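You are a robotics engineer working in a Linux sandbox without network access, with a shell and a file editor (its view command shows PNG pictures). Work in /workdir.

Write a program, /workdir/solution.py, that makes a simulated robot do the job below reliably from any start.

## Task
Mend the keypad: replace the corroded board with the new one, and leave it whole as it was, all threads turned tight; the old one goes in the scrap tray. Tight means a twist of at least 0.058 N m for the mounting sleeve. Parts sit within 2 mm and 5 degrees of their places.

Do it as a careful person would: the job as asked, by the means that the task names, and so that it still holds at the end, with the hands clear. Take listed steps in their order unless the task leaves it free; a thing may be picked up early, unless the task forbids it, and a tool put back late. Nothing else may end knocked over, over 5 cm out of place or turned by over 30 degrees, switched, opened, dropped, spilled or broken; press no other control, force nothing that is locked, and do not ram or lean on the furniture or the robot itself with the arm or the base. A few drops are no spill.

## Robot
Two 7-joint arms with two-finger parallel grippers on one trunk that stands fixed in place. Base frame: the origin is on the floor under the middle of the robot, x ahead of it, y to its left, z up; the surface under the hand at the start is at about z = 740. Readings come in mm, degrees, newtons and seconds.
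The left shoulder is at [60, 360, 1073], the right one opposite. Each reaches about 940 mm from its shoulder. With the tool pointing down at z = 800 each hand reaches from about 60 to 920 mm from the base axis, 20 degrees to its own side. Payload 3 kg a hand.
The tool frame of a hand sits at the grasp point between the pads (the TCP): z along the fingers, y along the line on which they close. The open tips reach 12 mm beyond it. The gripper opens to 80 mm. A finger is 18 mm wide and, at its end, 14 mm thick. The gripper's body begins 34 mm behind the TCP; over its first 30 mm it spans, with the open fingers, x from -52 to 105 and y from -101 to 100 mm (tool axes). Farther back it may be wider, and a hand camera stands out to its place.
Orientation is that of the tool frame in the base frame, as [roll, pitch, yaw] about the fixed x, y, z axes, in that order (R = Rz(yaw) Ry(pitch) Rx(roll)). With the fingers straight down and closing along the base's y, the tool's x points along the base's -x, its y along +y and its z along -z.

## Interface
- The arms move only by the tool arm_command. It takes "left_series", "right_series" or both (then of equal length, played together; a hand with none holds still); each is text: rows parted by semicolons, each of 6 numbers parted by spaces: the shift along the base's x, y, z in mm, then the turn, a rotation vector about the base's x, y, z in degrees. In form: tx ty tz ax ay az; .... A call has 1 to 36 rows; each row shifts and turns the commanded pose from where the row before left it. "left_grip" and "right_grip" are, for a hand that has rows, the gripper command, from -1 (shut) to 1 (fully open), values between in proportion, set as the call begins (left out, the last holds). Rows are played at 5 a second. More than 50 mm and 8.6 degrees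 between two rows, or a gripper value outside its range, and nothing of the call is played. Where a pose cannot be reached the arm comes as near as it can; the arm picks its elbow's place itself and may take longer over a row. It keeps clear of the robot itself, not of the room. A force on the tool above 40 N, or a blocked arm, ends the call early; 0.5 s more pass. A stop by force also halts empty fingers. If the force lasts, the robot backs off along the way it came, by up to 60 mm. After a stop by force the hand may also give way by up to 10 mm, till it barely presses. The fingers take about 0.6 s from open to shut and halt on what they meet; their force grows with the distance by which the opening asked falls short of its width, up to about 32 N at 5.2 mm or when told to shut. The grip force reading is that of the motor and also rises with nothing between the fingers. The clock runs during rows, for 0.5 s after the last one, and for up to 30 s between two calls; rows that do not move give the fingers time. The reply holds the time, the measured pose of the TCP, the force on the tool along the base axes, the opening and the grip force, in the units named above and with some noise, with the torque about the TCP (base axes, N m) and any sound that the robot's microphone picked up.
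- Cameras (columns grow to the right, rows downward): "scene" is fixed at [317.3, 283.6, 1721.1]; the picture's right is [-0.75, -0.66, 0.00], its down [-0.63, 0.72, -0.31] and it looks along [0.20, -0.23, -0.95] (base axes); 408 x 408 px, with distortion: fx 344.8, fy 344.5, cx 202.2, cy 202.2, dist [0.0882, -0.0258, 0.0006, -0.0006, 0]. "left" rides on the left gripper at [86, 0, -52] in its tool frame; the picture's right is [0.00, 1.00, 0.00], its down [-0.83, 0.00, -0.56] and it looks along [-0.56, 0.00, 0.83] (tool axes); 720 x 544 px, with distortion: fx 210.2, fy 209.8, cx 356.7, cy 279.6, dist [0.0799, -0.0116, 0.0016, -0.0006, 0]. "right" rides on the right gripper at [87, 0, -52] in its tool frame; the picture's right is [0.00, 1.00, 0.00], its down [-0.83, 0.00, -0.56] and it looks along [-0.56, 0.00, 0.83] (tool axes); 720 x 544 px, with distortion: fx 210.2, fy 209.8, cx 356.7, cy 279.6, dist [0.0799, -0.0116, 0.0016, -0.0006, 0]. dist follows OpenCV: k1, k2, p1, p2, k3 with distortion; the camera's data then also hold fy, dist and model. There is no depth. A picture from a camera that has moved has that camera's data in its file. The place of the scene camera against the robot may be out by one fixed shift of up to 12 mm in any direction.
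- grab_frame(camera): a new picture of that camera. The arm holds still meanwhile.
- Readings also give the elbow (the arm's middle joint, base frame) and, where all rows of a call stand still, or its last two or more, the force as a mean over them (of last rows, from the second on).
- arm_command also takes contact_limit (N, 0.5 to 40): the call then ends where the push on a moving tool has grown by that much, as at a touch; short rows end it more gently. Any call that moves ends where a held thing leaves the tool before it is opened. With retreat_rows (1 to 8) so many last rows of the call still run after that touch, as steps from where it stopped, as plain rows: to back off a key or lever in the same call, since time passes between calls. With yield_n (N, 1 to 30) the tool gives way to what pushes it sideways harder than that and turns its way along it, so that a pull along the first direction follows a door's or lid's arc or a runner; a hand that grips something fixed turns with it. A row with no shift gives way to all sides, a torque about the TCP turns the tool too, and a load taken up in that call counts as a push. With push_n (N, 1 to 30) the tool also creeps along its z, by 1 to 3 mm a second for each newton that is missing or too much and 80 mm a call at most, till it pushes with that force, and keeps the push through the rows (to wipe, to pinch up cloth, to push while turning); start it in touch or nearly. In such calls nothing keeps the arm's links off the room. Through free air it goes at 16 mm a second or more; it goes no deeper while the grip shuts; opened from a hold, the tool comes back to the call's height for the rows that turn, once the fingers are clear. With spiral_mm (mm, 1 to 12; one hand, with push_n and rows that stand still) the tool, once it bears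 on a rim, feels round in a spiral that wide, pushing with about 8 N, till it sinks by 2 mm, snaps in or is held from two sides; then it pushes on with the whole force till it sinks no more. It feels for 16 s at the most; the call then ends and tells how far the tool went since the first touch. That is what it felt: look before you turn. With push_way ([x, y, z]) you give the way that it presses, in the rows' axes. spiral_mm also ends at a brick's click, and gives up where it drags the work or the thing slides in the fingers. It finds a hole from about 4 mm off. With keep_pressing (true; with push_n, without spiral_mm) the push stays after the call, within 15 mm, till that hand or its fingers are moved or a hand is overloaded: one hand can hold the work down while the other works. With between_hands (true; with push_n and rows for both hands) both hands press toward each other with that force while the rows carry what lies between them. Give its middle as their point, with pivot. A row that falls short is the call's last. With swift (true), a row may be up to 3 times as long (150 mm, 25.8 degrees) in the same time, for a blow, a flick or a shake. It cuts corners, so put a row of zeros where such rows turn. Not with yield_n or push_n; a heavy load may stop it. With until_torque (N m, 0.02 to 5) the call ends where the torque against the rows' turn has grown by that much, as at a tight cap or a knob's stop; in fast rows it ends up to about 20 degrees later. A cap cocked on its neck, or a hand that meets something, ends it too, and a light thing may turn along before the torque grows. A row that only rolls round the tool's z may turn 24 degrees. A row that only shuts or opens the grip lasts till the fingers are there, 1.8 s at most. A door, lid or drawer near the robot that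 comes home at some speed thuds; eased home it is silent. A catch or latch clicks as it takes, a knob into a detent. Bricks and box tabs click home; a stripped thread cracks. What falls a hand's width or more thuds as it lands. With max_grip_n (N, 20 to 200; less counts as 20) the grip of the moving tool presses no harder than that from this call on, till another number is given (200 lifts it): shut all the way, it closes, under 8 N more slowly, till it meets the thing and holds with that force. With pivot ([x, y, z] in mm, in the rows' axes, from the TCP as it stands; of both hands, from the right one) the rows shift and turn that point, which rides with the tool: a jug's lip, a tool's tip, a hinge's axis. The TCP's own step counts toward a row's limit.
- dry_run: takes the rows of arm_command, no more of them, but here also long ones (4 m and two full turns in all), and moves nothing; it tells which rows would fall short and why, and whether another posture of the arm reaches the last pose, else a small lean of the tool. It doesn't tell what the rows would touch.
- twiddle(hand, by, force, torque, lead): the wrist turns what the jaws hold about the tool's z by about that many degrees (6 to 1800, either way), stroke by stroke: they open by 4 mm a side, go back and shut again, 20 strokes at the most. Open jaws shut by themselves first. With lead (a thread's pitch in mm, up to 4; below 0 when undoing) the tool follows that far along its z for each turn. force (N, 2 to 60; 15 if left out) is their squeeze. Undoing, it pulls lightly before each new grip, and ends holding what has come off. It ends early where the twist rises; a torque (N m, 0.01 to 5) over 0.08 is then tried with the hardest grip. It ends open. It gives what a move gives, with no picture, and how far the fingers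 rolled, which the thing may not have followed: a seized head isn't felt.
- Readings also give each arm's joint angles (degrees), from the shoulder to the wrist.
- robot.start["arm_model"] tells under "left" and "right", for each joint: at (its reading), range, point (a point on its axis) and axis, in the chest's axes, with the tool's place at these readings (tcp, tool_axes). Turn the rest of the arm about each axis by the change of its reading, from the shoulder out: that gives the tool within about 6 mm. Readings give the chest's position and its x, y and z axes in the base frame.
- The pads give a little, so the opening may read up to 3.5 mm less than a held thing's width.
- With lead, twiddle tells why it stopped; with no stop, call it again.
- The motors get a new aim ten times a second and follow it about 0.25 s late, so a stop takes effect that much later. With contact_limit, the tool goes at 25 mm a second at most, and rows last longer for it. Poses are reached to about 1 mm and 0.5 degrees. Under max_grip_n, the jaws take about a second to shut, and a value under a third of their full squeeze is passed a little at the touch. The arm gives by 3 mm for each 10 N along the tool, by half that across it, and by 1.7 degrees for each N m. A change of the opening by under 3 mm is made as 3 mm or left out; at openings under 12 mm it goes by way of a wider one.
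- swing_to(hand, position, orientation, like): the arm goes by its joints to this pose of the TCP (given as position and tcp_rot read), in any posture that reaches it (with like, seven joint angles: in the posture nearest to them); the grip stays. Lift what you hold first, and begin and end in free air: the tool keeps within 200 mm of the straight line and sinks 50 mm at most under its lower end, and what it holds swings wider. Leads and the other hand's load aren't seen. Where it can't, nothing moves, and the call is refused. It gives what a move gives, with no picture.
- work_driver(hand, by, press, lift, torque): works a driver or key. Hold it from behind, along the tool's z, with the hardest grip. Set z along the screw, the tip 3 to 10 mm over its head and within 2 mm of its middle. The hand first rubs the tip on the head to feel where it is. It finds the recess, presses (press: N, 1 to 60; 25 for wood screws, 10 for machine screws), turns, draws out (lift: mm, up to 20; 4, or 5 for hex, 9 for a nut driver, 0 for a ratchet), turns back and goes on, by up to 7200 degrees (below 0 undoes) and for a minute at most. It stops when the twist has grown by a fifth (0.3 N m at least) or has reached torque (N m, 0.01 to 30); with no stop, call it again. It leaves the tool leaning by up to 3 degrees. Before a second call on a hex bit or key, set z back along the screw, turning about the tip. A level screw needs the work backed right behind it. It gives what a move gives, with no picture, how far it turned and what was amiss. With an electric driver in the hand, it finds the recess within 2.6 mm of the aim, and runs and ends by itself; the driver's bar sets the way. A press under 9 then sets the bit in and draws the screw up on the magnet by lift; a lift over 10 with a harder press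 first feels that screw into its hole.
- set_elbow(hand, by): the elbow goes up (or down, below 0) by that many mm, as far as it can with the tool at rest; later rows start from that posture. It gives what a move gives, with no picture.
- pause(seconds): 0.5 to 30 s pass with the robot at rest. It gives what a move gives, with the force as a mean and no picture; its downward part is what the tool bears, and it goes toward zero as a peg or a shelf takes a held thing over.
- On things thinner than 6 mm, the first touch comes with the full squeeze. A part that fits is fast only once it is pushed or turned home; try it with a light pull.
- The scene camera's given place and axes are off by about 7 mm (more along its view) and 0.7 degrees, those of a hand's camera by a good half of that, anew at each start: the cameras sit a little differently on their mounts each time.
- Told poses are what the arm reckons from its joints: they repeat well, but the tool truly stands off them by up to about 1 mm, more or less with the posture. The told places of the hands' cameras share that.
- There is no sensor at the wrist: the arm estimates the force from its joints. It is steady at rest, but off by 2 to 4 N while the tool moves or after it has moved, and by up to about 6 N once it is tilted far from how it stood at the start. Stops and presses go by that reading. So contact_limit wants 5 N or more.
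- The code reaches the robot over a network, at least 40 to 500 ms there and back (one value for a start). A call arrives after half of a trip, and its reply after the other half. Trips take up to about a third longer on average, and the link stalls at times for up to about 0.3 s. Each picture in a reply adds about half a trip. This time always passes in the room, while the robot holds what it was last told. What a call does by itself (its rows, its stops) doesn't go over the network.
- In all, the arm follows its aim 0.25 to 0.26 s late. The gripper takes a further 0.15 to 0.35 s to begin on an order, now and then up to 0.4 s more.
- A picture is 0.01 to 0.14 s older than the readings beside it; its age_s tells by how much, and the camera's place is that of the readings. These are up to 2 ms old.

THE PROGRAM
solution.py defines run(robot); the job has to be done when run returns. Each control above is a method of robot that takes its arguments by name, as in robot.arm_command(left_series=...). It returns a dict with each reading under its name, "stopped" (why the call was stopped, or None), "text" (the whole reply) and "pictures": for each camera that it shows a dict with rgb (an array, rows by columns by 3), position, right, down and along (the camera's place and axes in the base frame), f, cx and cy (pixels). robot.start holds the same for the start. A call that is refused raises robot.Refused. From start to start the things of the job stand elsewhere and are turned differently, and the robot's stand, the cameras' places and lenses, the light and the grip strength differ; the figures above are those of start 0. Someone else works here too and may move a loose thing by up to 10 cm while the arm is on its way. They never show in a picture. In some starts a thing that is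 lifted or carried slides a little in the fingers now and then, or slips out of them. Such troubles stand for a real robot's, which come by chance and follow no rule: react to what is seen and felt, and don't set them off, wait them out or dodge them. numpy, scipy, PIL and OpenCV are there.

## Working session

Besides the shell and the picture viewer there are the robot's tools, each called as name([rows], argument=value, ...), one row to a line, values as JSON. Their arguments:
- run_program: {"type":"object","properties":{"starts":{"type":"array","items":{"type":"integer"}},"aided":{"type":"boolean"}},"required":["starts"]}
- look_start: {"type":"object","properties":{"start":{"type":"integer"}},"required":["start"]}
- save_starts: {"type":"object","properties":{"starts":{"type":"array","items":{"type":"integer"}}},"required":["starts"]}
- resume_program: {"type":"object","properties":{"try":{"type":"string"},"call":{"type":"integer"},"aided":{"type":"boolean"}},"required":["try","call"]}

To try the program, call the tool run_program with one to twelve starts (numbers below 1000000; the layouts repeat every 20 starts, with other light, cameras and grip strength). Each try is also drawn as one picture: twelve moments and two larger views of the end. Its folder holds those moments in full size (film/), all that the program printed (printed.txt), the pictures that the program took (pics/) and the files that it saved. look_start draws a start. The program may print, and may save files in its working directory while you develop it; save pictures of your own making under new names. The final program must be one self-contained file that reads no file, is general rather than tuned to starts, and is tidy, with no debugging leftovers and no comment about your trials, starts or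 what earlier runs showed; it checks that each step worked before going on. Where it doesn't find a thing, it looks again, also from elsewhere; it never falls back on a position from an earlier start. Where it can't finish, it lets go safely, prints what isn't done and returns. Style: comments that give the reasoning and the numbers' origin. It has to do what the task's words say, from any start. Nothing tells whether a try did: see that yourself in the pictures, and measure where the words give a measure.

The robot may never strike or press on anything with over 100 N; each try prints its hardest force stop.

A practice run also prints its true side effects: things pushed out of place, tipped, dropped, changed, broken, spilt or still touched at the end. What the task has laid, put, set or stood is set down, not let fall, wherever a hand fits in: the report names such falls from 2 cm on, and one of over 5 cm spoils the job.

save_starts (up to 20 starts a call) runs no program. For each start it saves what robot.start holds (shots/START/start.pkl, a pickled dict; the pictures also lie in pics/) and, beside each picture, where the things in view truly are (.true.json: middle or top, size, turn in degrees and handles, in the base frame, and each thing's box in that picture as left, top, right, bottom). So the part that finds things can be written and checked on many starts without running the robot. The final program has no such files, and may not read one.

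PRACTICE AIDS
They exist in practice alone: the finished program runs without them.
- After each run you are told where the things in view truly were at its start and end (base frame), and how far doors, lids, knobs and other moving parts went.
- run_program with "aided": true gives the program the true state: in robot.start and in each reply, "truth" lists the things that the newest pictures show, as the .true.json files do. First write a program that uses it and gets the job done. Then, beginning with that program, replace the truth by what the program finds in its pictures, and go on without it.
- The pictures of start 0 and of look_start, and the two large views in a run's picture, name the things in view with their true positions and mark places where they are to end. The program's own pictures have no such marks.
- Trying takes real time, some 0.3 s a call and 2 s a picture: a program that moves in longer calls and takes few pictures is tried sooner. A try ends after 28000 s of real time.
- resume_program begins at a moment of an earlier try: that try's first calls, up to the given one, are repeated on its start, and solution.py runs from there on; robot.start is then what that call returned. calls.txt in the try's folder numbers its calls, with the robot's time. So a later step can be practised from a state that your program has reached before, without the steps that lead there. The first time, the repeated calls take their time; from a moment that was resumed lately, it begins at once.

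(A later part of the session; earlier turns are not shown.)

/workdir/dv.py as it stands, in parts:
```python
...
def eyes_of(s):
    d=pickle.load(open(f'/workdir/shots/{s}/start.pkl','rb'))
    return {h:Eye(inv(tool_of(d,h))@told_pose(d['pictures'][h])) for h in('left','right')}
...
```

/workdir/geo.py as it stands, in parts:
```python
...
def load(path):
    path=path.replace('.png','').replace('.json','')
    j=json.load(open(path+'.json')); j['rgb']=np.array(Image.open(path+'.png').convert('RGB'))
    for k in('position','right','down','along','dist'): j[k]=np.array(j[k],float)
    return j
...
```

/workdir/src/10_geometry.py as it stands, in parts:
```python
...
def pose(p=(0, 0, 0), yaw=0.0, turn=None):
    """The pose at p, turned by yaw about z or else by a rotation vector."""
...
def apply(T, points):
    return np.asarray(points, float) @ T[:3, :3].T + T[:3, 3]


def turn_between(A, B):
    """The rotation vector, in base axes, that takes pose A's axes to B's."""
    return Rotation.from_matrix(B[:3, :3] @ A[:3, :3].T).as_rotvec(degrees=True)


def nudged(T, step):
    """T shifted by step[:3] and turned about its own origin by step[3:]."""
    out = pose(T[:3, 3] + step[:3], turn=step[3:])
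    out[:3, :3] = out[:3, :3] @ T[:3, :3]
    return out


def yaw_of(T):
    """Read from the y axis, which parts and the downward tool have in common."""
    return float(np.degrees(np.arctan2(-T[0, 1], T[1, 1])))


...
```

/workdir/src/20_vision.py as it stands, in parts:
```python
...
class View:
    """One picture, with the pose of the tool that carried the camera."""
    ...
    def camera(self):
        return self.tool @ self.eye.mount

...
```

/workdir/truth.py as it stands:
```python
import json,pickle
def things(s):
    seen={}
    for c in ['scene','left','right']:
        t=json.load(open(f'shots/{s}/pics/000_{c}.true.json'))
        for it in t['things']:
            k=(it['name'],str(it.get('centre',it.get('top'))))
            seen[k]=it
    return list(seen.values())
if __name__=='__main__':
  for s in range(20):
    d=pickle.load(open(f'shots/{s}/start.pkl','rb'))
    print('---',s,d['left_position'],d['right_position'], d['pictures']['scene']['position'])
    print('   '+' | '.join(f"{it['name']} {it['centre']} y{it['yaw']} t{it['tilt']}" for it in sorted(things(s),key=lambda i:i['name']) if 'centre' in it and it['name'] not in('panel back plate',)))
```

View /workdir/pics/a.png

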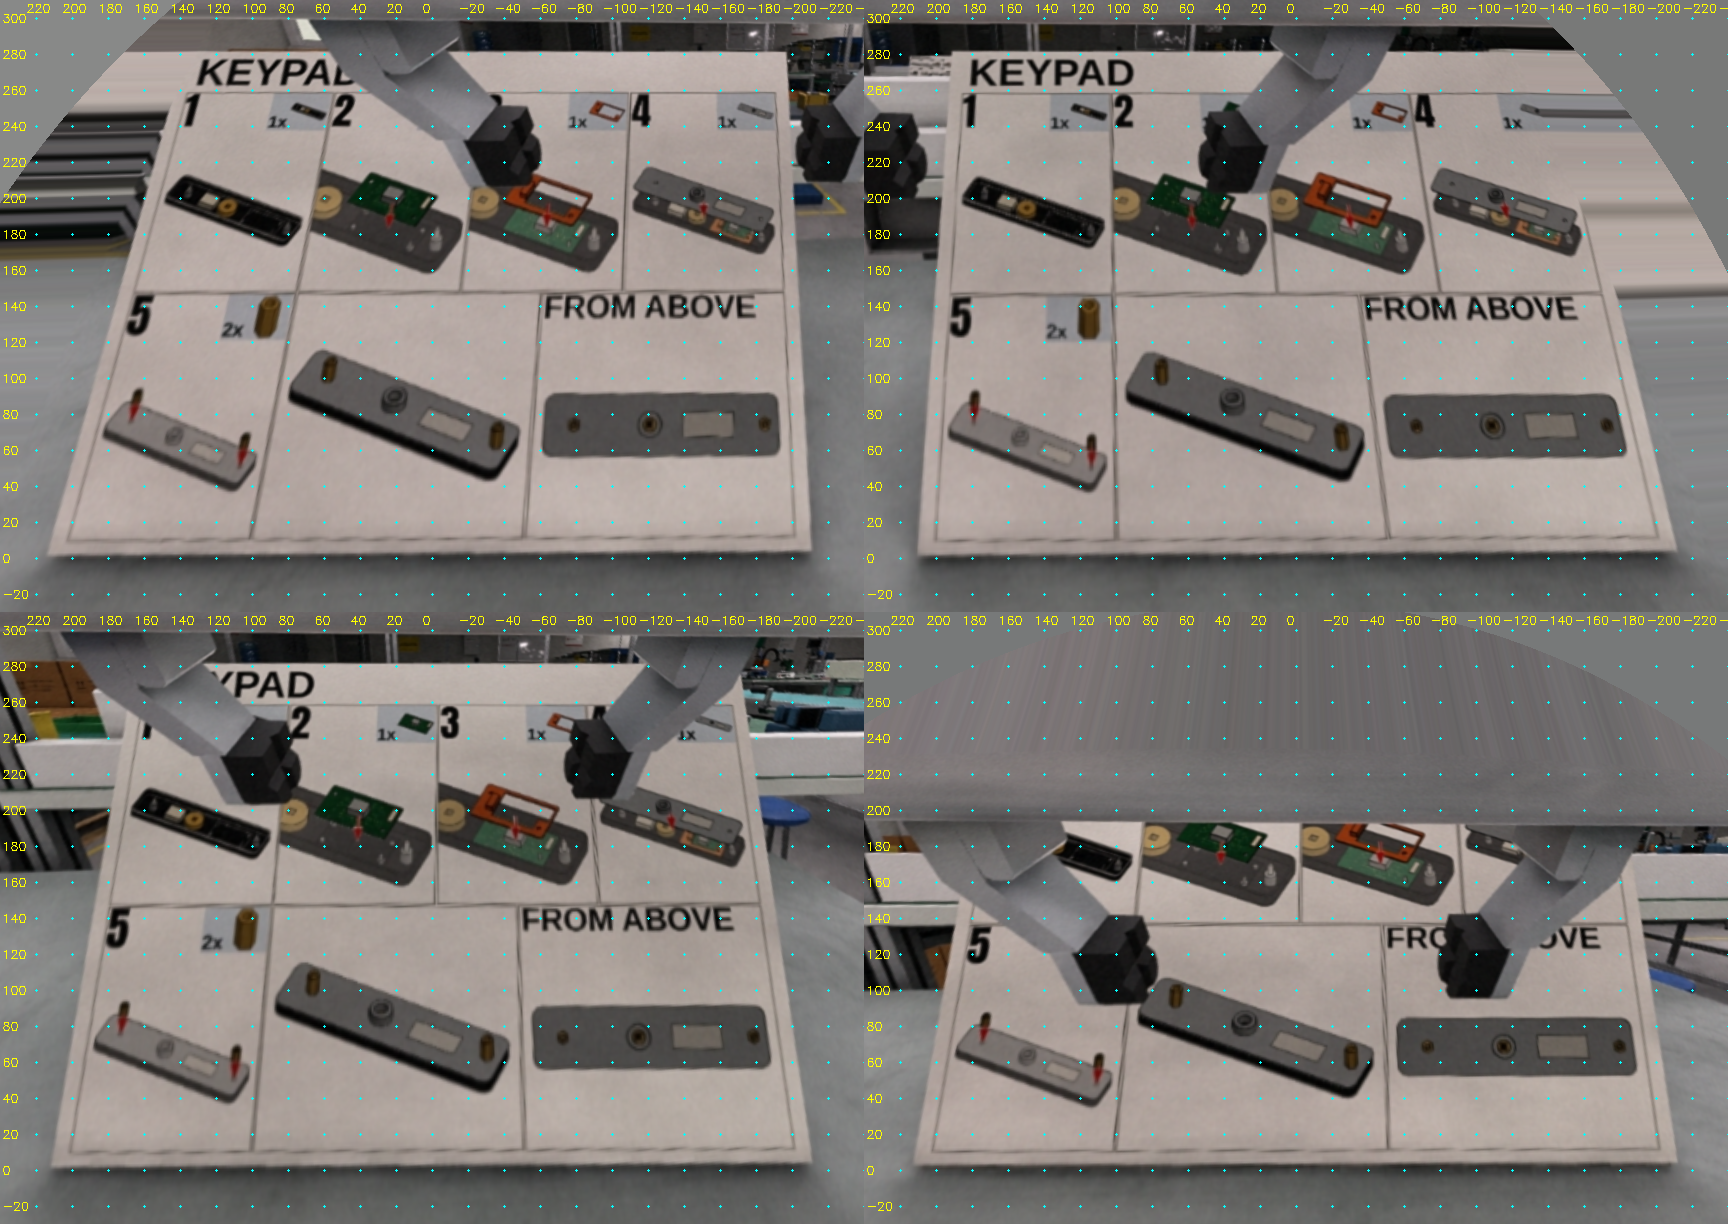

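View /workdir/pics/b.png

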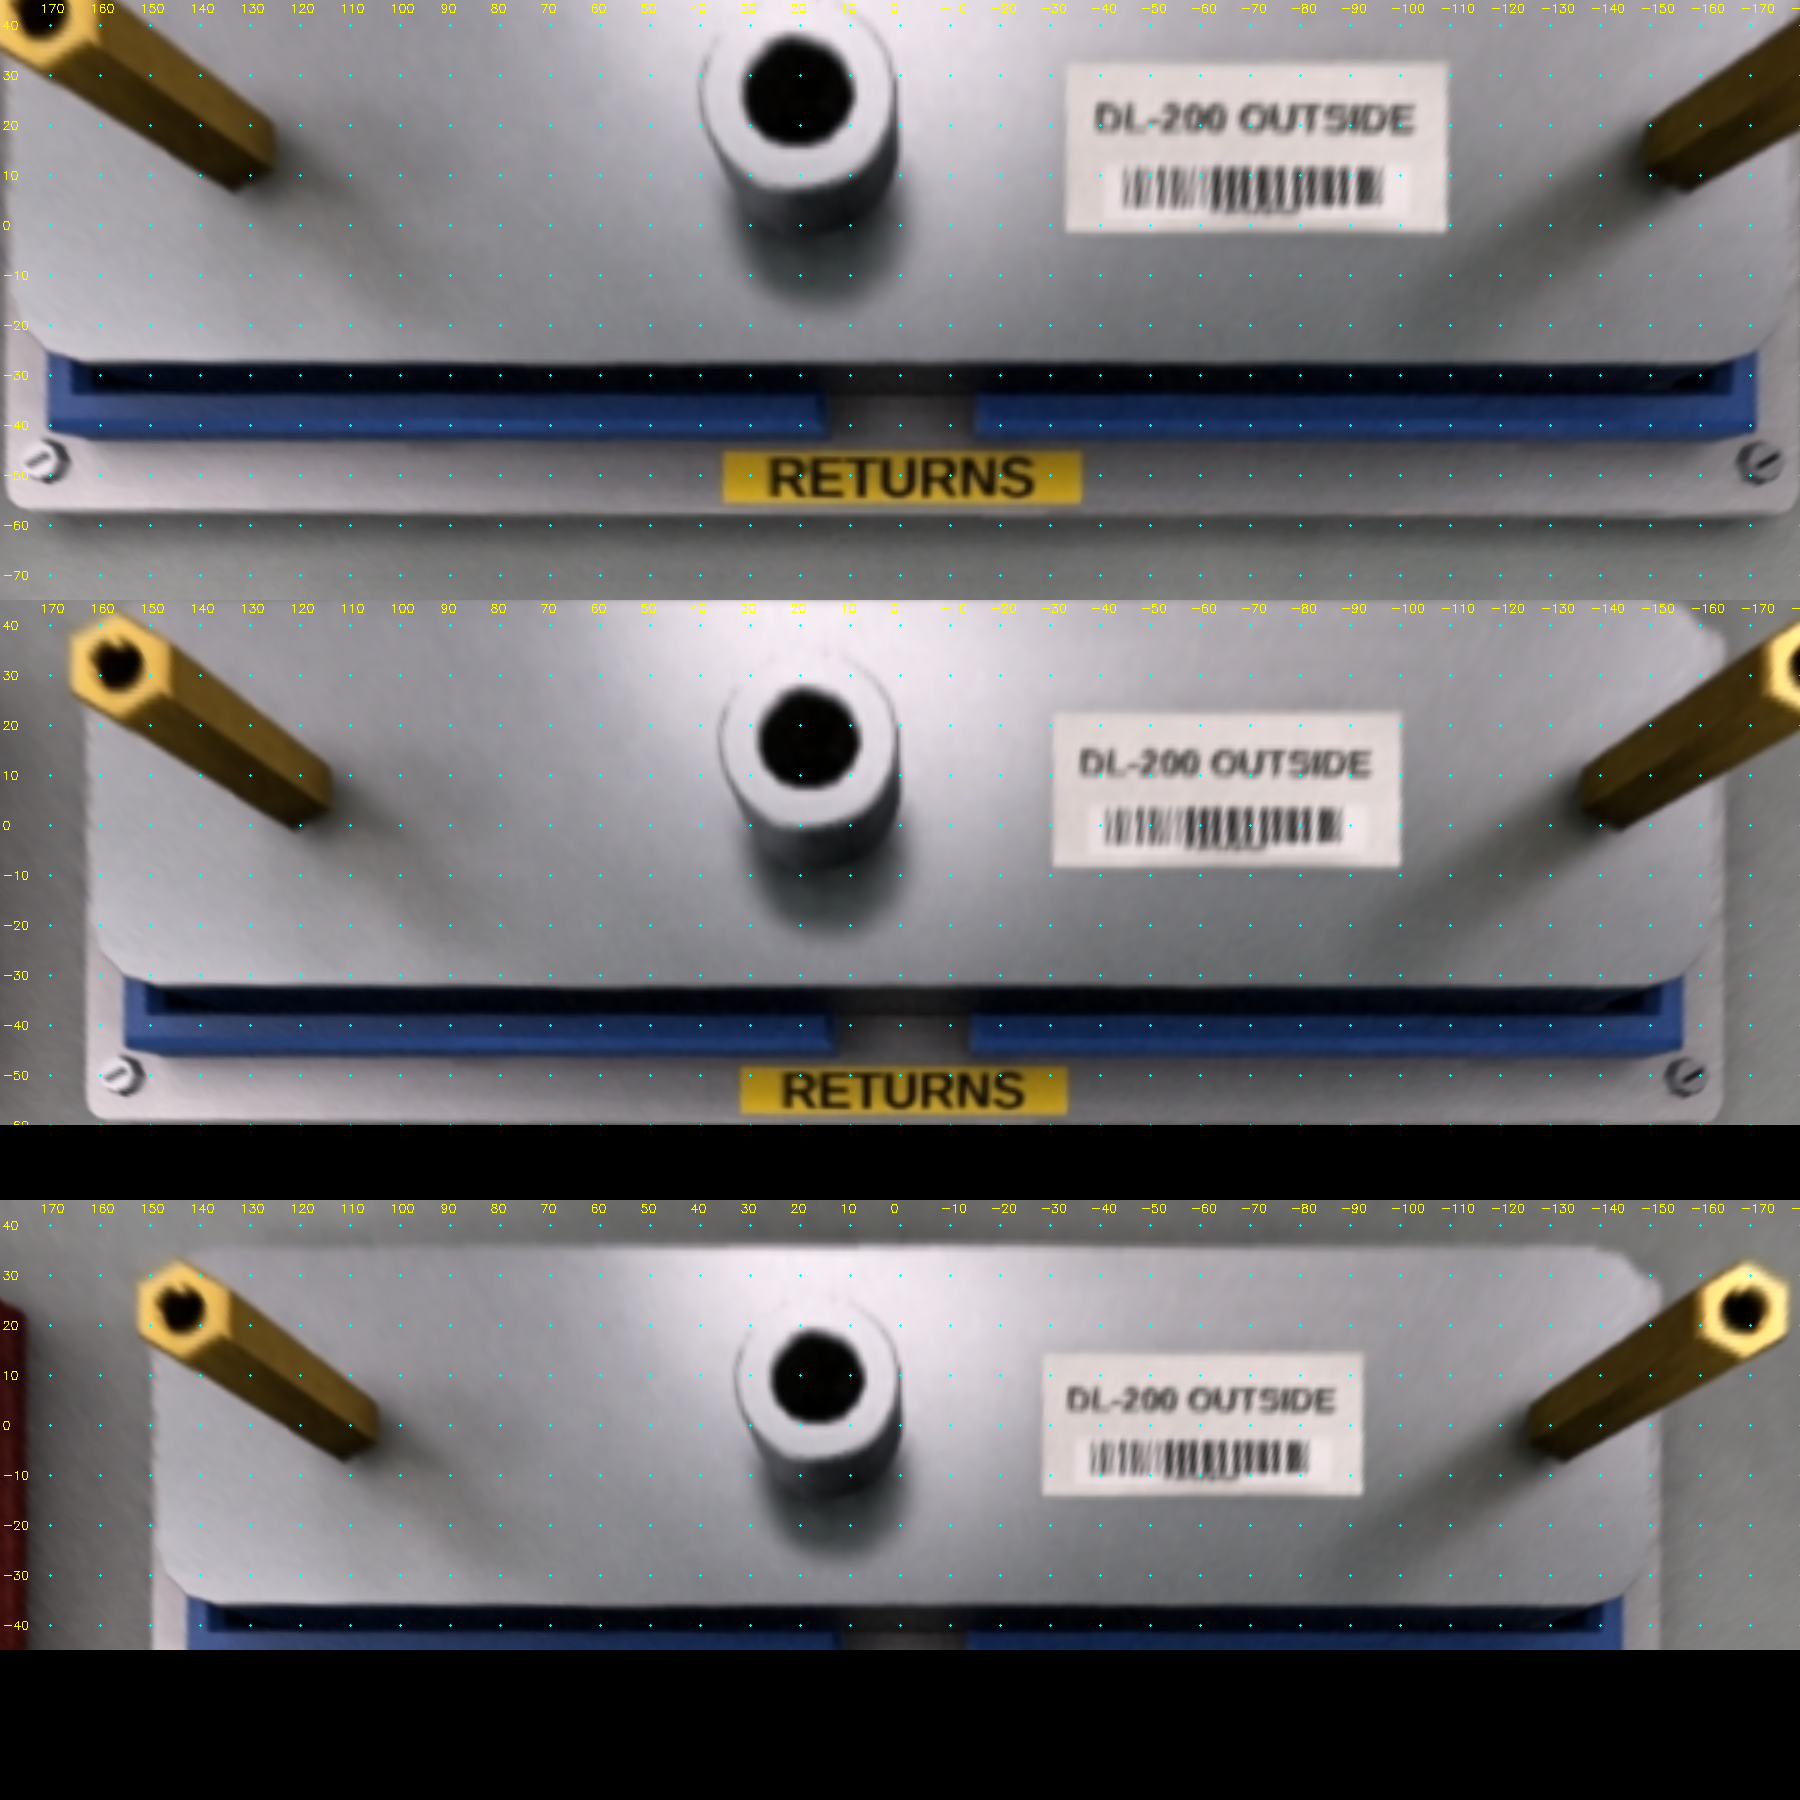

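```bash
cd /workdir; cat > t2.py <<'E'
from dv import *
e=eyes_of(0)['right']; e.mount=pickle.load(open('dev/m0r.pkl','rb'))
L=lambda r,k,w=80: View(load(f'runs/{r}_start0/pics/{k:03d}_right'),e,w)
T0=pose((857,2,740),-3); T=T0@pose((-96.5,0,0),turn=(0,-70,0))
for k,pts in ((5,[(281,-196),(3,209),(4,-208)]),(15,[(281,191),(2,210),(4,-210)])):
    v=L('002',k); c=apply(inv(T0),v.camera[:3,3])
    for x,y in pts:
        p=apply(inv(T0)@T,(x,y,0)); t=(np.sign(y)*210-c[1])/(p[1]-c[1]); print(k,c+t*(p-c))
from truth import things
for s in range(20):
    t={i['name']:i for i in things(s) if 'centre' in i}
    if 'keypad leaflet' not in t: continue
    l=t['keypad leaflet']; Tl=pose(l['centre'][:2]+[740],l['yaw']+90); P=pose(t['returned keypad panel']['centre'][:2]+[740])
    o=[]
    for y in (-132,-42,112):
        q=apply(inv(Tl)@P,(0,y,0)); o.append((round(-96.5-q[0]),round(q[1])))
    q=apply(inv(Tl),t['new board']['centre'])
    print(s,o,'board',q[:2])
E
python3 t2.py
```

```text
5 [  57.38 -210.    264.66]
5 [-95.17 210.     2.09]
5 [ -91.59 -210.     -4.67]
15 [ 52.88 210.   264.73]
15 [-95.82 210.     1.88]
15 [ -95.13 -210.      3.76]
0 [(113, -45), (118, 45), (126, 199)] board [-334.75 -242.85]
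1 [(108, -297), (128, -209), (163, -59)] board [-246.25 -524.85]
2 [(71, -210), (79, -121), (92, 33)] board [ -87.35 -367.01]
5 [(173, -202), (152, -114), (114, 35)] board [-304.9  -325.92]
6 [(159, -105), (137, -18), (100, 131)] board [-242.36 -273.49]
7 [(195, -182), (172, -95), (132, 54)] board [-256.41 -404.42]
8 [(120, 28), (98, 116), (61, 265)] board [-386.8   -71.55]
9 [(99, -142), (102, -52), (107, 102)] board [-291.79 -240.33]
10 [(104, -87), (126, 0), (163, 150)] board [-214.06 -232.7 ]
11 [(66, -238), (74, -148), (88, 5)] board [ -81.92 -394.64]
12 [(207, -190), (198, -101), (182, 52)] board [-187.1  -182.44]
13 [(185, -121), (175, -32), (159, 121)] board [-434.94 -158.4 ]
14 [(124, -221), (121, -131), (116, 22)] board [ -70.9  -339.73]
15 [(143, -212), (131, -123), (109, 30)] board [-289.36 -370.33]
16 [(104, -55), (105, 35), (108, 189)] board [-346.16 -223.08]
17 [(106, -196), (103, -106), (98, 48)] board [-310.74 -388.39]
18 [(73, -113), (81, -24), (95, 130)] board [-334.75  -63.42]
```

```bash
cd /workdir; cat > dev/lib1.py <<'E'
import pickle
np.set_printoptions(precision=2,suppress=True,linewidth=200)
DOWN=np.diag([-1.,1,-1,1])
def tool(p,yaw=0.): return pose(p,yaw)@DOWN
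def tool_of(rep,side):
    T=pose(rep[side+'_position']); T[:3,:3]=Rotation.from_euler('xyz',rep[side+'_tcp_rot'],degrees=True).as_matrix(); return T
LOG=[]
class Arm:
    def __init__(s,robot,side):
        s.r=robot; s.side=side
        s.take(robot.start if side+'_position' in robot.start else robot.pause(seconds=0.5)); s.aim=s.T.copy()
    def take(s,rep):
        s.rep=rep; s.T=tool_of(rep,s.side); s.p=s.T[:3,3]; s.w=rep[s.side+'_gripper_width']; s.f=np.array(rep[s.side+'_wrist_force']); s.m=np.array(rep[s.side+'_moment']); return rep
    def say(s,tag=''):
        r=s.rep
        extra=[l[:130] for l in r['text'].split('\n') if not l.startswith(('left_','right_','chest','time','left joints','right joints'))]
        print('%-22s'%tag,'t',r['time'],s.side[0],s.p,'y%.1f'%yaw_of(s.T),'e',s.p-s.aim[:3,3],turn_between(s.aim,s.T),'w',s.w,'g',r[s.side+'_grasp_force'],'F',s.f,'M',s.m,extra or '')
    def rows(s,rows,grip=None,tag='',**kw):
        rows=np.round(np.array(rows,float),3)
        a={s.side+'_series':'; '.join(' '.join('%.3f'%v for v in r) for r in rows)}
        if grip is not None: a[s.side+'_grip']=float(np.clip(grip/40-1,-1,1))
        rep=s.take(s.r.arm_command(**a,**kw))
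        for r in rows: s.aim=nudged(s.aim,r)
        s.say(tag+'r%d'%len(rows)+''.join(' %s=%s'%i for i in kw.items()))
        if rep['stopped'] or 'out of reach' in rep['text'] or 'push_n' in kw: s.aim=s.T.copy()
        return rep
    def go(s,T,grip=None,step=40.,turn=8.,wait=0,lead=0,**kw):
        d=T[:3,3]-s.aim[:3,3]; a=turn_between(s.aim,T)
        n=int(max(1,np.ceil(np.linalg.norm(d)/step),np.ceil(np.linalg.norm(a)/turn)))
        rows=[[0]*6]*lead+[list(d/n)+list(a/n)]*n+[[0]*6]*wait
        for k in range(0,len(rows),36):
            rep=s.rows(rows[k:k+36],grip,**kw)
            if rep['stopped']: break
        return rep
    def by(s,d,**kw): return s.go(nudged(s.aim,np.r_[d,np.zeros(6-len(d))]),**kw)
    def yaw(s):
        j=s.rep[s.side+'_joint angles']; sy=360 if s.side=='left' else -360
        g=np.degrees(np.arctan2(s.p[1]-sy,s.p[0]-60))+(j[6] if s.side=='left' else -j[6]); y=yaw_of(s.aim)
        return y+360*np.round((g-y)/360)
    def roll(s,yaw,**kw):
        d=yaw-s.yaw(); n=int(np.ceil(abs(d)/8))
        if n: s.rows([[0,0,0,0,0,d/n]]*n,**kw)
    def grip(s,w,**kw): return s.rows([[0]*6],grip=w,**kw)
    def shot(s,tag=''):
        rep=s.r.grab_frame(camera=s.side); s.last=rep; s.truth=rep.get('truth',[])
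        p=dict(rep['pictures'][s.side]); LOG.append(dict(tag=tag,side=s.side,pic=p,w=s.w,T=s.T,truth=s.truth))
        return p
    def call(s,name,**kw):
        s.take(getattr(s.r,name)(hand=s.side,**kw)); s.say(name+str(kw)); s.aim=s.T.copy(); return s.rep
def dump(robot):
    pickle.dump(dict(log=LOG,start={k:v for k,v in robot.start.items()}),open('log.pkl','wb'))
def tr(truth,names=None):
    for t in truth:
        if 'centre' in t and (names is None or any(n in t['name'] for n in names)): print('    T',t['name'],t['centre'],t['yaw'],t['tilt'])
def tget(truth,name): return [t for t in truth if t['name']==name and 'centre' in t]
E
cat > dev/e5.py <<'E'
def run(robot):
    R=Arm(robot,'right'); L=Arm(robot,'left'); t=robot.start['truth']
    x,y,_=tget(t,'returned keypad panel')[0]['centre']; b=tget(t,'new board')[0]
    R.go(tool((x-60,y-300,960)),wait=1); R.shot('over')
    L.go(tool((x-100,y+60,940)),wait=1); L.shot('over')
    for yaw,dy in ((0,60),(-55,40),(55,110)):
        L.go(tool((x-5,y+dy,850),yaw),wait=1); L.shot('cal')
    L.go(tool((x-120,y+150,850)),grip=30,wait=1); L.shot('fing')
    L.go(tool((x-60,y+320,950)),wait=1); L.shot('tray')
    for yaw,dy in ((0,-60),(-55,-110),(55,-40)):
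        R.go(tool((x-5,y+dy,850),yaw),wait=1); R.shot('cal')
    R.go(tool((x-120,y-100,850)),grip=30,wait=1); R.shot('fing')
    bx,by_,bz=b['centre']
    R.go(tool((bx+10,by_,830)),grip=80,wait=1); R.shot('board')
    R.go(tool((bx,by_,810),60),wait=1); R.shot('board')
    if x==645 and y==100:
        for k in range(3): R.rows([[0]*6],tag='zero')
        for k in range(4): R.rows([[0.3,0,0,0,0,0]],tag='x+.3')
        for k in range(4): R.rows([[-0.3,0,0,0,0,0]],tag='x-.3')
        for k in range(3): R.rows([[0,0,0,0,0,0.3]],tag='yaw.3')
        for k in range(4): R.rows([[0,0,-2,0,0,0]],tag='z-2')
        for k in range(4): R.rows([[0,0,2,0,0,0]]+[[0]*6]*3,tag='z+2')
        for k in range(2): R.take(robot.pause(seconds=0.5)); R.say('pause')
    dump(robot)
E
cat src/10_geometry.py dev/lib1.py dev/e5.py > solution.py
```

```text
(no output)
```

run_program(starts=[0,1,2,3,4,5,6,9,10,15,16,19], aided=true)

```text
start 0: the program ran to its end; ended at 58 s after 50 calls; force stops 0; side effects: none; picture: runs/007_start0/film.png
truly, at the start (base frame, mm): new board middle [510.0, -223.0, 753.0], turned -160.0 degrees; panel back plate middle [645.0, 100.0, 776.0], turned -90.0 degrees; mounting sleeve middle [645.0, 212.0, 784.0], turned -90.0 degrees; mounting sleeve middle [645.0, -32.0, 784.0], turned -90.0 degrees; scrap tray top [635.0, 390.0, 743.0], turned -90.0 degrees; spares rest middle [530.0, -155.0, 746.0], turned -60.0 degrees; keypad leaflet middle [857.0, 2.0, 873.0], turned -93.0 degrees; scrap tray middle [635.0, 390.0, 754.0], turned -90.0 degrees; returned keypad panel middle [645.0, 100.0, 766.0], turned -90.0 degrees
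truly, at the end (base frame, mm): new board middle [510.0, -223.0, 753.0], turned -160.0 degrees; panel back plate middle [645.0, 100.0, 776.0], turned -90.0 degrees; mounting sleeve middle [645.0, 212.0, 784.0], turned -90.0 degrees; mounting sleeve middle [645.0, -32.0, 784.0], turned -90.0 degrees; scrap tray top [635.0, 390.0, 743.0], turned -90.0 degrees; spares rest middle [530.0, -155.0, 746.0], turned -60.0 degrees; scrap tray middle [635.0, 390.0, 754.0], turned -90.0 degrees; returned keypad panel middle [645.0, 100.0, 766.0], turned -90.0 degrees; keypad leaflet middle [857.0, 2.0, 873.0], turned -93.0 degrees
4] M [ 0.05 -0.14 -0.02] 
x-.3r1                 t 41.5 r [ 511.9 -222.6  810.7] y60.1 e [1.3 0.4 0.7] [-0.14 -0.04  0.1 ] w 80.1 g 0.0 F [-1.2 -1.6  1.2] M [ 0.05 -0.15 -0.03] 
x-.3r1                 t 42.4 r [ 511.2 -223.3  810.6] y60.1 e [ 0.9 -0.3  0.6] [-0.14 -0.04  0.1 ] w 80.1 g 0.1 F [-1.5 -0.5  1. ] M [-0.13 -0.14 -0.03] 
x-.3r1                 t 43.3 r [ 511.2 -223.3  810.6] y60.1 e [ 1.2 -0.3  0.6] [-0.14 -0.04  0.1 ] w 80.1 g 0.1 F [-1.5 -0.5  1. ] M [-0.13 -0.14 -0.03] 
yaw.3r1                t 44.2 r [ 511.1 -223.3  810.6] y60.1 e [ 1.1 -0.3  0.6] [-0.14 -0.04 -0.2 ] w 80.1 g 0.0 F [-1.5 -0.5  1.1] M [-0.14 -0.14 -0.03] 
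yaw.3r1                t 45.0 r [ 511.1 -223.4  810.6] y60.6 e [ 1.1 -0.4  0.6] [-0.14 -0.04  0.  ] w 80.1 g 0.1 F [-1.6 -0.2  1.3] M [-0.06 -0.18 -0.01] 
yaw.3r1                t 45.9 r [ 511.1 -223.3  810.6] y61.1 e [ 1.1 -0.3  0.6] [-0.14 -0.04  0.2 ] w 80.1 g 0.1 F [-2.2  0.   1.1] M [-0.08 -0.26  0.09] 
z-2r1                  t 46.8 r [ 511.  -223.   808.6] y61.1 e [ 1.  -0.   0.6] [-0.14 -0.04  0.2 ] w 80.1 g 0.1 F [-1.   0.   0.9] M [-0.06 -0.03  0.11] 
z-2r1                  t 47.6 r [ 511.  -223.3  806.6] y61.1 e [ 1.  -0.3  0.6] [-0.14 -0.04  0.2 ] w 80.1 g 0.1 F [-0.9  0.2  0.5] M [-0.13 -0.13  0.03] 
z-2r1                  t 48.5 r [ 510.9 -223.   804.5] y61.1 e [ 0.9 -0.   0.5] [-0.14 -0.04  0.2 ] w 80.1 g 0.0 F [-0.4  0.7  0.3] M [-0.16 -0.07  0.02] 
z-2r1                  t 49.4 r [ 510.9 -223.1  802. ] y61.1 e [ 0.9 -0.1  0. ] [-0.14 -0.04  0.2 ] w 80.1 g 0.1 F [-2.  -0.9  0.8] M [-0.08 -0.19  0.06] 
z+2r4                  t 50.8 r [ 511.1 -223.2  804.2] y61.1 e [ 1.1 -0.2  0.2] [-0.14 -0.04  0.2 ] w 80.1 g 0.1 F [-0.9 -1.2  0.6] M [0.05 0.01 0.07] 
z+2r4                  t 52.3 r [ 511.  -223.   806.2] y61.1 e [ 1.  -0.   0.2] [-0.14 -0.04  0.2 ] w 80.1 g 0.1 F [-1.4 -1.8 -0.1] M [ 0.    0.04 -0.02] 
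z+2r4                  t 53.7 r [ 511.1 -223.2  808.4] y61.1 e [ 1.1 -0.2  0.4] [-0.14 -0.04  0.2 ] w 80.1 g 0.0 F [-2.5 -1.3 -1. ] M [-0.14 -0.15 -0.08] 
z+2r4                  t 55.2 r [ 511.  -223.3  810.2] y61.1 e [ 1.  -0.3  0.2] [-0.14 -0.04  0.2 ] w 80.1 g 0.1 F [-1.5 -0.5 -1.1] M [-0.11 -0.13  0.05] 
pause                  t 56.3 r [ 511.  -223.3  810.3] y61.1 e [ 1.  -0.3  0.3] [-0.14 -0.04  0.2 ] w 80.1 g 0.1 F [-1.7 -0.5 -1.3] M [-0.11 -0.14  0.05] 
pause                  t 57.5 r [ 511.  -223.3  810.3] y61.1 e [ 1.  -0.3  0.3] [-0.14 -0.04  0.2 ] w 80.1 g 0.0 F [-1.5 -0.4 -0.9] M [-0.11 -0.12  0.05]

start 1: the program ran to its end; ended at 36 s after 26 calls; force stops 0; side effects: none; picture: runs/007_start1/film.png
truly, at the start (base frame, mm): new board middle [503.0, -295.0, 754.0], turned -42.0 degrees; panel back plate middle [595.0, 50.0, 776.0], turned -90.0 degrees; mounting sleeve middle [595.0, 162.0, 784.0], turned -90.0 degrees; mounting sleeve middle [595.0, -82.0, 784.0], turned -90.0 degrees; scrap tray top [585.0, 340.0, 743.0], turned -90.0 degrees; spares rest middle [487.0, -232.0, 746.0], turned -78.0 degrees; scrap tray middle [585.0, 340.0, 754.0], turned -90.0 degrees; returned keypad panel middle [595.0, 50.0, 766.0], turned -90.0 degrees; keypad leaflet middle [861.0, 161.0, 873.0], turned -103.0 degrees
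truly, at the end (base frame, mm): new board middle [454.0, -355.0, 746.0], turned -20.0 degrees; panel back plate middle [595.0, 50.0, 776.0], turned -90.0 degrees; mounting sleeve middle [595.0, 162.0, 784.0], turned -90.0 degrees; mounting sleeve middle [595.0, -82.0, 784.0], turned -90.0 degrees; scrap tray top [585.0, 340.0, 743.0], turned -90.0 degrees; spares rest middle [487.0, -232.0, 746.0], turned -78.0 degrees; scrap tray middle [585.0, 340.0, 754.0], turned -90.0 degrees; returned keypad panel middle [595.0, 50.0, 766.0], turned -90.0 degrees; keypad leaflet middle [861.0, 161.0, 873.0], turned -103.0 degrees
r3                     t 1.2 r [ 534.4 -250.5  960.3] y0.2 e [-0.6 -0.5  0.3] [-0.   0.   0.2] w 79.9 g 0.1 F [ 2.9 -0.1  1.3] M [0.15 0.38 0.11] 
r6                     t 3.5 l [494.5 109.9 940.1] y0.0 e [-0.5 -0.1  0.1] [0. 0. 0.] w 79.9 g 0.0 F [-0.7 -0.2 -1.2] M [ 0.1   0.04 -0.01] 
r5                     t 5.6 l [590.1 109.5 849.7] y0.0 e [ 0.1 -0.5 -0.3] [-0.   0.1 -0. ] w 79.9 g 0.1 F [-1.1  0.3 -2.4] M [ 0.01 -0.12 -0.08] 
r8                     t 8.3 l [589.8  89.8 850.5] y-55.1 e [-0.2 -0.2  0.5] [ 0.2  -0.11 -0.1 ] w 79.9 g 0.1 F [ 0.6  1.  -0.8] M [-0.11  0.22 -0.03] 
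r15                    t 12.3 l [590.4 158.8 850.2] y55.0 e [ 0.4 -1.2  0.2] [-0.2  -0.11  0.  ] w 79.9 g 0.1 F [ 0.1 -1.  -2.2] M [ 0.27  0.03 -0.07] 
r8                     t 15.0 l [475.6 199.1 849.9] y-0.1 e [ 0.6 -0.9 -0.1] [-0.2  0.2 -0.1] w 30.2 g 0.0 F [-0.8  0.  -1.5] M [ 0.18 -0.16 -0.08] 
r7                     t 17.5 l [535.3 369.4 949.9] y-0.0 e [ 0.3 -0.6 -0.1] [-0.1  0.  -0. ] w 30.2 g 0.0 F [ 0.4 -1.5 -1.7] M [0.27 0.16 0.04] 
r8                     t 20.3 r [590.3  -9.9 850.2] y0.2 e [0.3 0.1 0.2] [-0.1 -0.   0.2] w 79.9 g 0.0 F [ 1.8 -0.5 -1.5] M [ 0.02  0.29 -0.09] 
r8                     t 23.0 r [589.9 -59.7 850.2] y-55.4 e [-0.1  0.3  0.2] [ 0.14 -0.02 -0.4 ] w 79.9 g 0.0 F [ 3.6 -0.3  1.7] M [ 0.11  0.48 -0.19] 
r15                    t 27.1 r [590.3  10.1 849.6] y55.1 e [ 0.3  0.1 -0.4] [-0.25  0.17  0.1 ] w 79.9 g 0.1 F [ 2.2  0.8 -1.5] M [-0.15  0.24  0.  ] 
r8                     t 29.7 r [475.1 -49.7 850.1] y0.1 e [0.1 0.3 0.1] [ 0.2 -0.1  0.1] w 29.8 g 0.0 F [ 2.5 -0.4 -1. ] M [ 0.19  0.32 -0.01] 
r8                     t 32.5 r [ 512.7 -295.5  829.4] y-0.1 e [-0.3 -0.5 -0.6] [ 0.2 -0.  -0.1] w 79.9 g 0.1 F [1.6 1.2 2.2] M [-0.17  0.28  0.15] 
r9                     t 35.4 r [ 503.8 -294.8  809.3] y60.1 e [ 0.8  0.2 -0.7] [0.01 0.22 0.1 ] w 79.9 g 0.1 F [ 1.6 -1.6  0.5] M [0.26 0.25 0.04]

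start 2: the program ran to its end; ended at 32 s after 26 calls; force stops 0; side effects: none; picture: runs/007_start2/film.png
truly, at the start (base frame, mm): new board middle [611.0, -145.0, 759.0], turned -61.0 degrees; panel back plate middle [545.0, 150.0, 776.0], turned -90.0 degrees; mounting sleeve middle [545.0, 262.0, 784.0], turned -90.0 degrees; mounting sleeve middle [545.0, 18.0, 784.0], turned -90.0 degrees; scrap tray top [535.0, 440.0, 743.0], turned -90.0 degrees; spares rest middle [585.0, -122.0, 746.0], turned -95.0 degrees; scrap tray middle [535.0, 440.0, 754.0], turned -90.0 degrees; returned keypad panel middle [545.0, 150.0, 766.0], turned -90.0 degrees; keypad leaflet middle [730.0, 213.0, 873.0], turned -95.0 degrees
truly, at the end (base frame, mm): new board middle [611.0, -145.0, 759.0], turned -61.0 degrees; panel back plate middle [545.0, 150.0, 776.0], turned -90.0 degrees; mounting sleeve middle [545.0, 262.0, 784.0], turned -90.0 degrees; mounting sleeve middle [545.0, 18.0, 784.0], turned -90.0 degrees; scrap tray top [535.0, 440.0, 743.0], turned -90.0 degrees; spares rest middle [585.0, -122.0, 746.0], turned -95.0 degrees; scrap tray middle [535.0, 440.0, 754.0], turned -90.0 degrees; returned keypad panel middle [545.0, 150.0, 766.0], turned -90.0 degrees; keypad leaflet middle [730.0, 213.0, 873.0], turned -95.0 degrees
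r6                     t 1.8 r [ 484.9 -149.9  960.2] y0.1 e [-0.1  0.1  0.2] [ 0.  -0.2  0.1] w 79.9 g 0.1 F [-1.7  2.4  1.2] M [-0.2  -0.19  0.07] 
r7                     t 3.9 l [444.5 209.3 940.1] y0.0 e [-0.5 -0.7  0.1] [-0. -0.  0.] w 79.9 g 0.1 F [1.4 1.8 1.1] M [ 0.06  0.18 -0.28] 
r5                     t 5.7 l [540.2 209.2 849.6] y-0.1 e [ 0.2 -0.8 -0.4] [ 0.   0.  -0.1] w 79.9 g 0.0 F [-1.4  1.9  0.5] M [-0.01 -0.17 -0.17] 
r8                     t 8.0 l [540.2 189.3 850. ] y-55.1 e [ 0.2 -0.7  0. ] [ 0.2  -0.11 -0.1 ] w 79.9 g 0.1 F [ 0.5  3.2 -0.2] M [-0.25  0.15 -0.08] 
r15                    t 11.7 l [540.4 259.5 850.3] y55.1 e [ 0.4 -0.5  0.3] [0.06 0.08 0.1 ] w 79.9 g 0.3 F [-0.5  0.6 -1.3] M [-0.04  0.09 -0.07] 
r8                     t 14.1 l [425.3 299.7 850.3] y-0.2 e [ 0.3 -0.3  0.3] [-0.1 -0.1 -0.2] w 29.7 g 0.0 F [ 1.9  2.2 -0.7] M [-0.15  0.13 -0.16] 
r7                     t 16.2 l [484.7 469.3 949.9] y-0.1 e [-0.3 -0.7 -0.1] [-0.  -0.1 -0.1] w 29.7 g 0.1 F [ 0.7  1.7 -1.3] M [-0.12  0.18 -0.29] 
r8                     t 18.5 r [540.2  89.9 849.5] y0.2 e [ 0.2 -0.1 -0.5] [ 0.  -0.1  0.2] w 79.9 g 0.0 F [-1.1  1.6 -0.2] M [-0.09 -0.23  0.12] 
r8                     t 20.8 r [540.3  40.2 849.9] y-54.9 e [ 0.3  0.2 -0.1] [-0.06  0.08  0.1 ] w 79.9 g 0.0 F [-1.5  0.9  0.2] M [-0.23 -0.09  0.12] 
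r15                    t 24.5 r [540.6 109.7 849.4] y54.9 e [ 0.6 -0.3 -0.6] [ 0.09  0.3  -0.1 ] w 79.9 g 0.1 F [-0.5  0.4  0.6] M [-0.09 -0.09 -0.1 ] 
r8                     t 26.9 r [425.2  49.6 849.9] y-0.0 e [ 0.2 -0.4 -0.1] [-0.  -0.2 -0. ] w 30.1 g 0.0 F [-0.2  2.1  1.5] M [-0.2   0.06  0.21] 
r8                     t 29.3 r [ 621.2 -145.8  829.4] y-0.1 e [ 0.2 -0.8 -0.6] [-0.2 -0.1 -0.1] w 79.9 g 0.0 F [-2.4  1.2  1.3] M [-0.12 -0.13  0.04] 
r9                     t 31.9 r [ 611.3 -145.5  810. ] y60.1 e [ 0.3 -0.5 -0. ] [ 0.17 -0.1   0.1 ] w 79.9 g 0.1 F [-1.2  1.3  0.4] M [-0.18 -0.25  0.02]

start 3: the program ran to its end; ended at 69 s after 50 calls; force stops 0; side effects: none; picture: runs/007_start3/film.png
truly, at the start (base frame, mm): new board middle [486.0, -88.0, 746.0], turned 156.0 degrees; panel back plate middle [645.0, 100.0, 776.0], turned -90.0 degrees; mounting sleeve middle [645.0, 212.0, 784.0], turned -90.0 degrees; mounting sleeve middle [645.0, -32.0, 784.0], turned -90.0 degrees; scrap tray top [635.0, 390.0, 743.0], turned -90.0 degrees; spares rest middle [615.0, -165.0, 746.0], turned -90.0 degrees; returned keypad panel middle [645.0, 100.0, 766.0], turned -90.0 degrees; scrap tray middle [635.0, 390.0, 754.0], turned -90.0 degrees
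truly, at the end (base frame, mm): new board middle [486.0, -88.0, 746.0], turned 156.0 degrees; panel back plate middle [645.0, 100.0, 776.0], turned -90.0 degrees; mounting sleeve middle [645.0, 212.0, 784.0], turned -90.0 degrees; mounting sleeve middle [645.0, -32.0, 784.0], turned -90.0 degrees; scrap tray top [635.0, 390.0, 743.0], turned -90.0 degrees; spares rest middle [615.0, -165.0, 746.0], turned -90.0 degrees; scrap tray middle [635.0, 390.0, 754.0], turned -90.0 degrees; returned keypad panel middle [645.0, 100.0, 766.0], turned -90.0 degrees; keypad leaflet middle [905.0, 93.0, 873.0], turned -74.0 degrees
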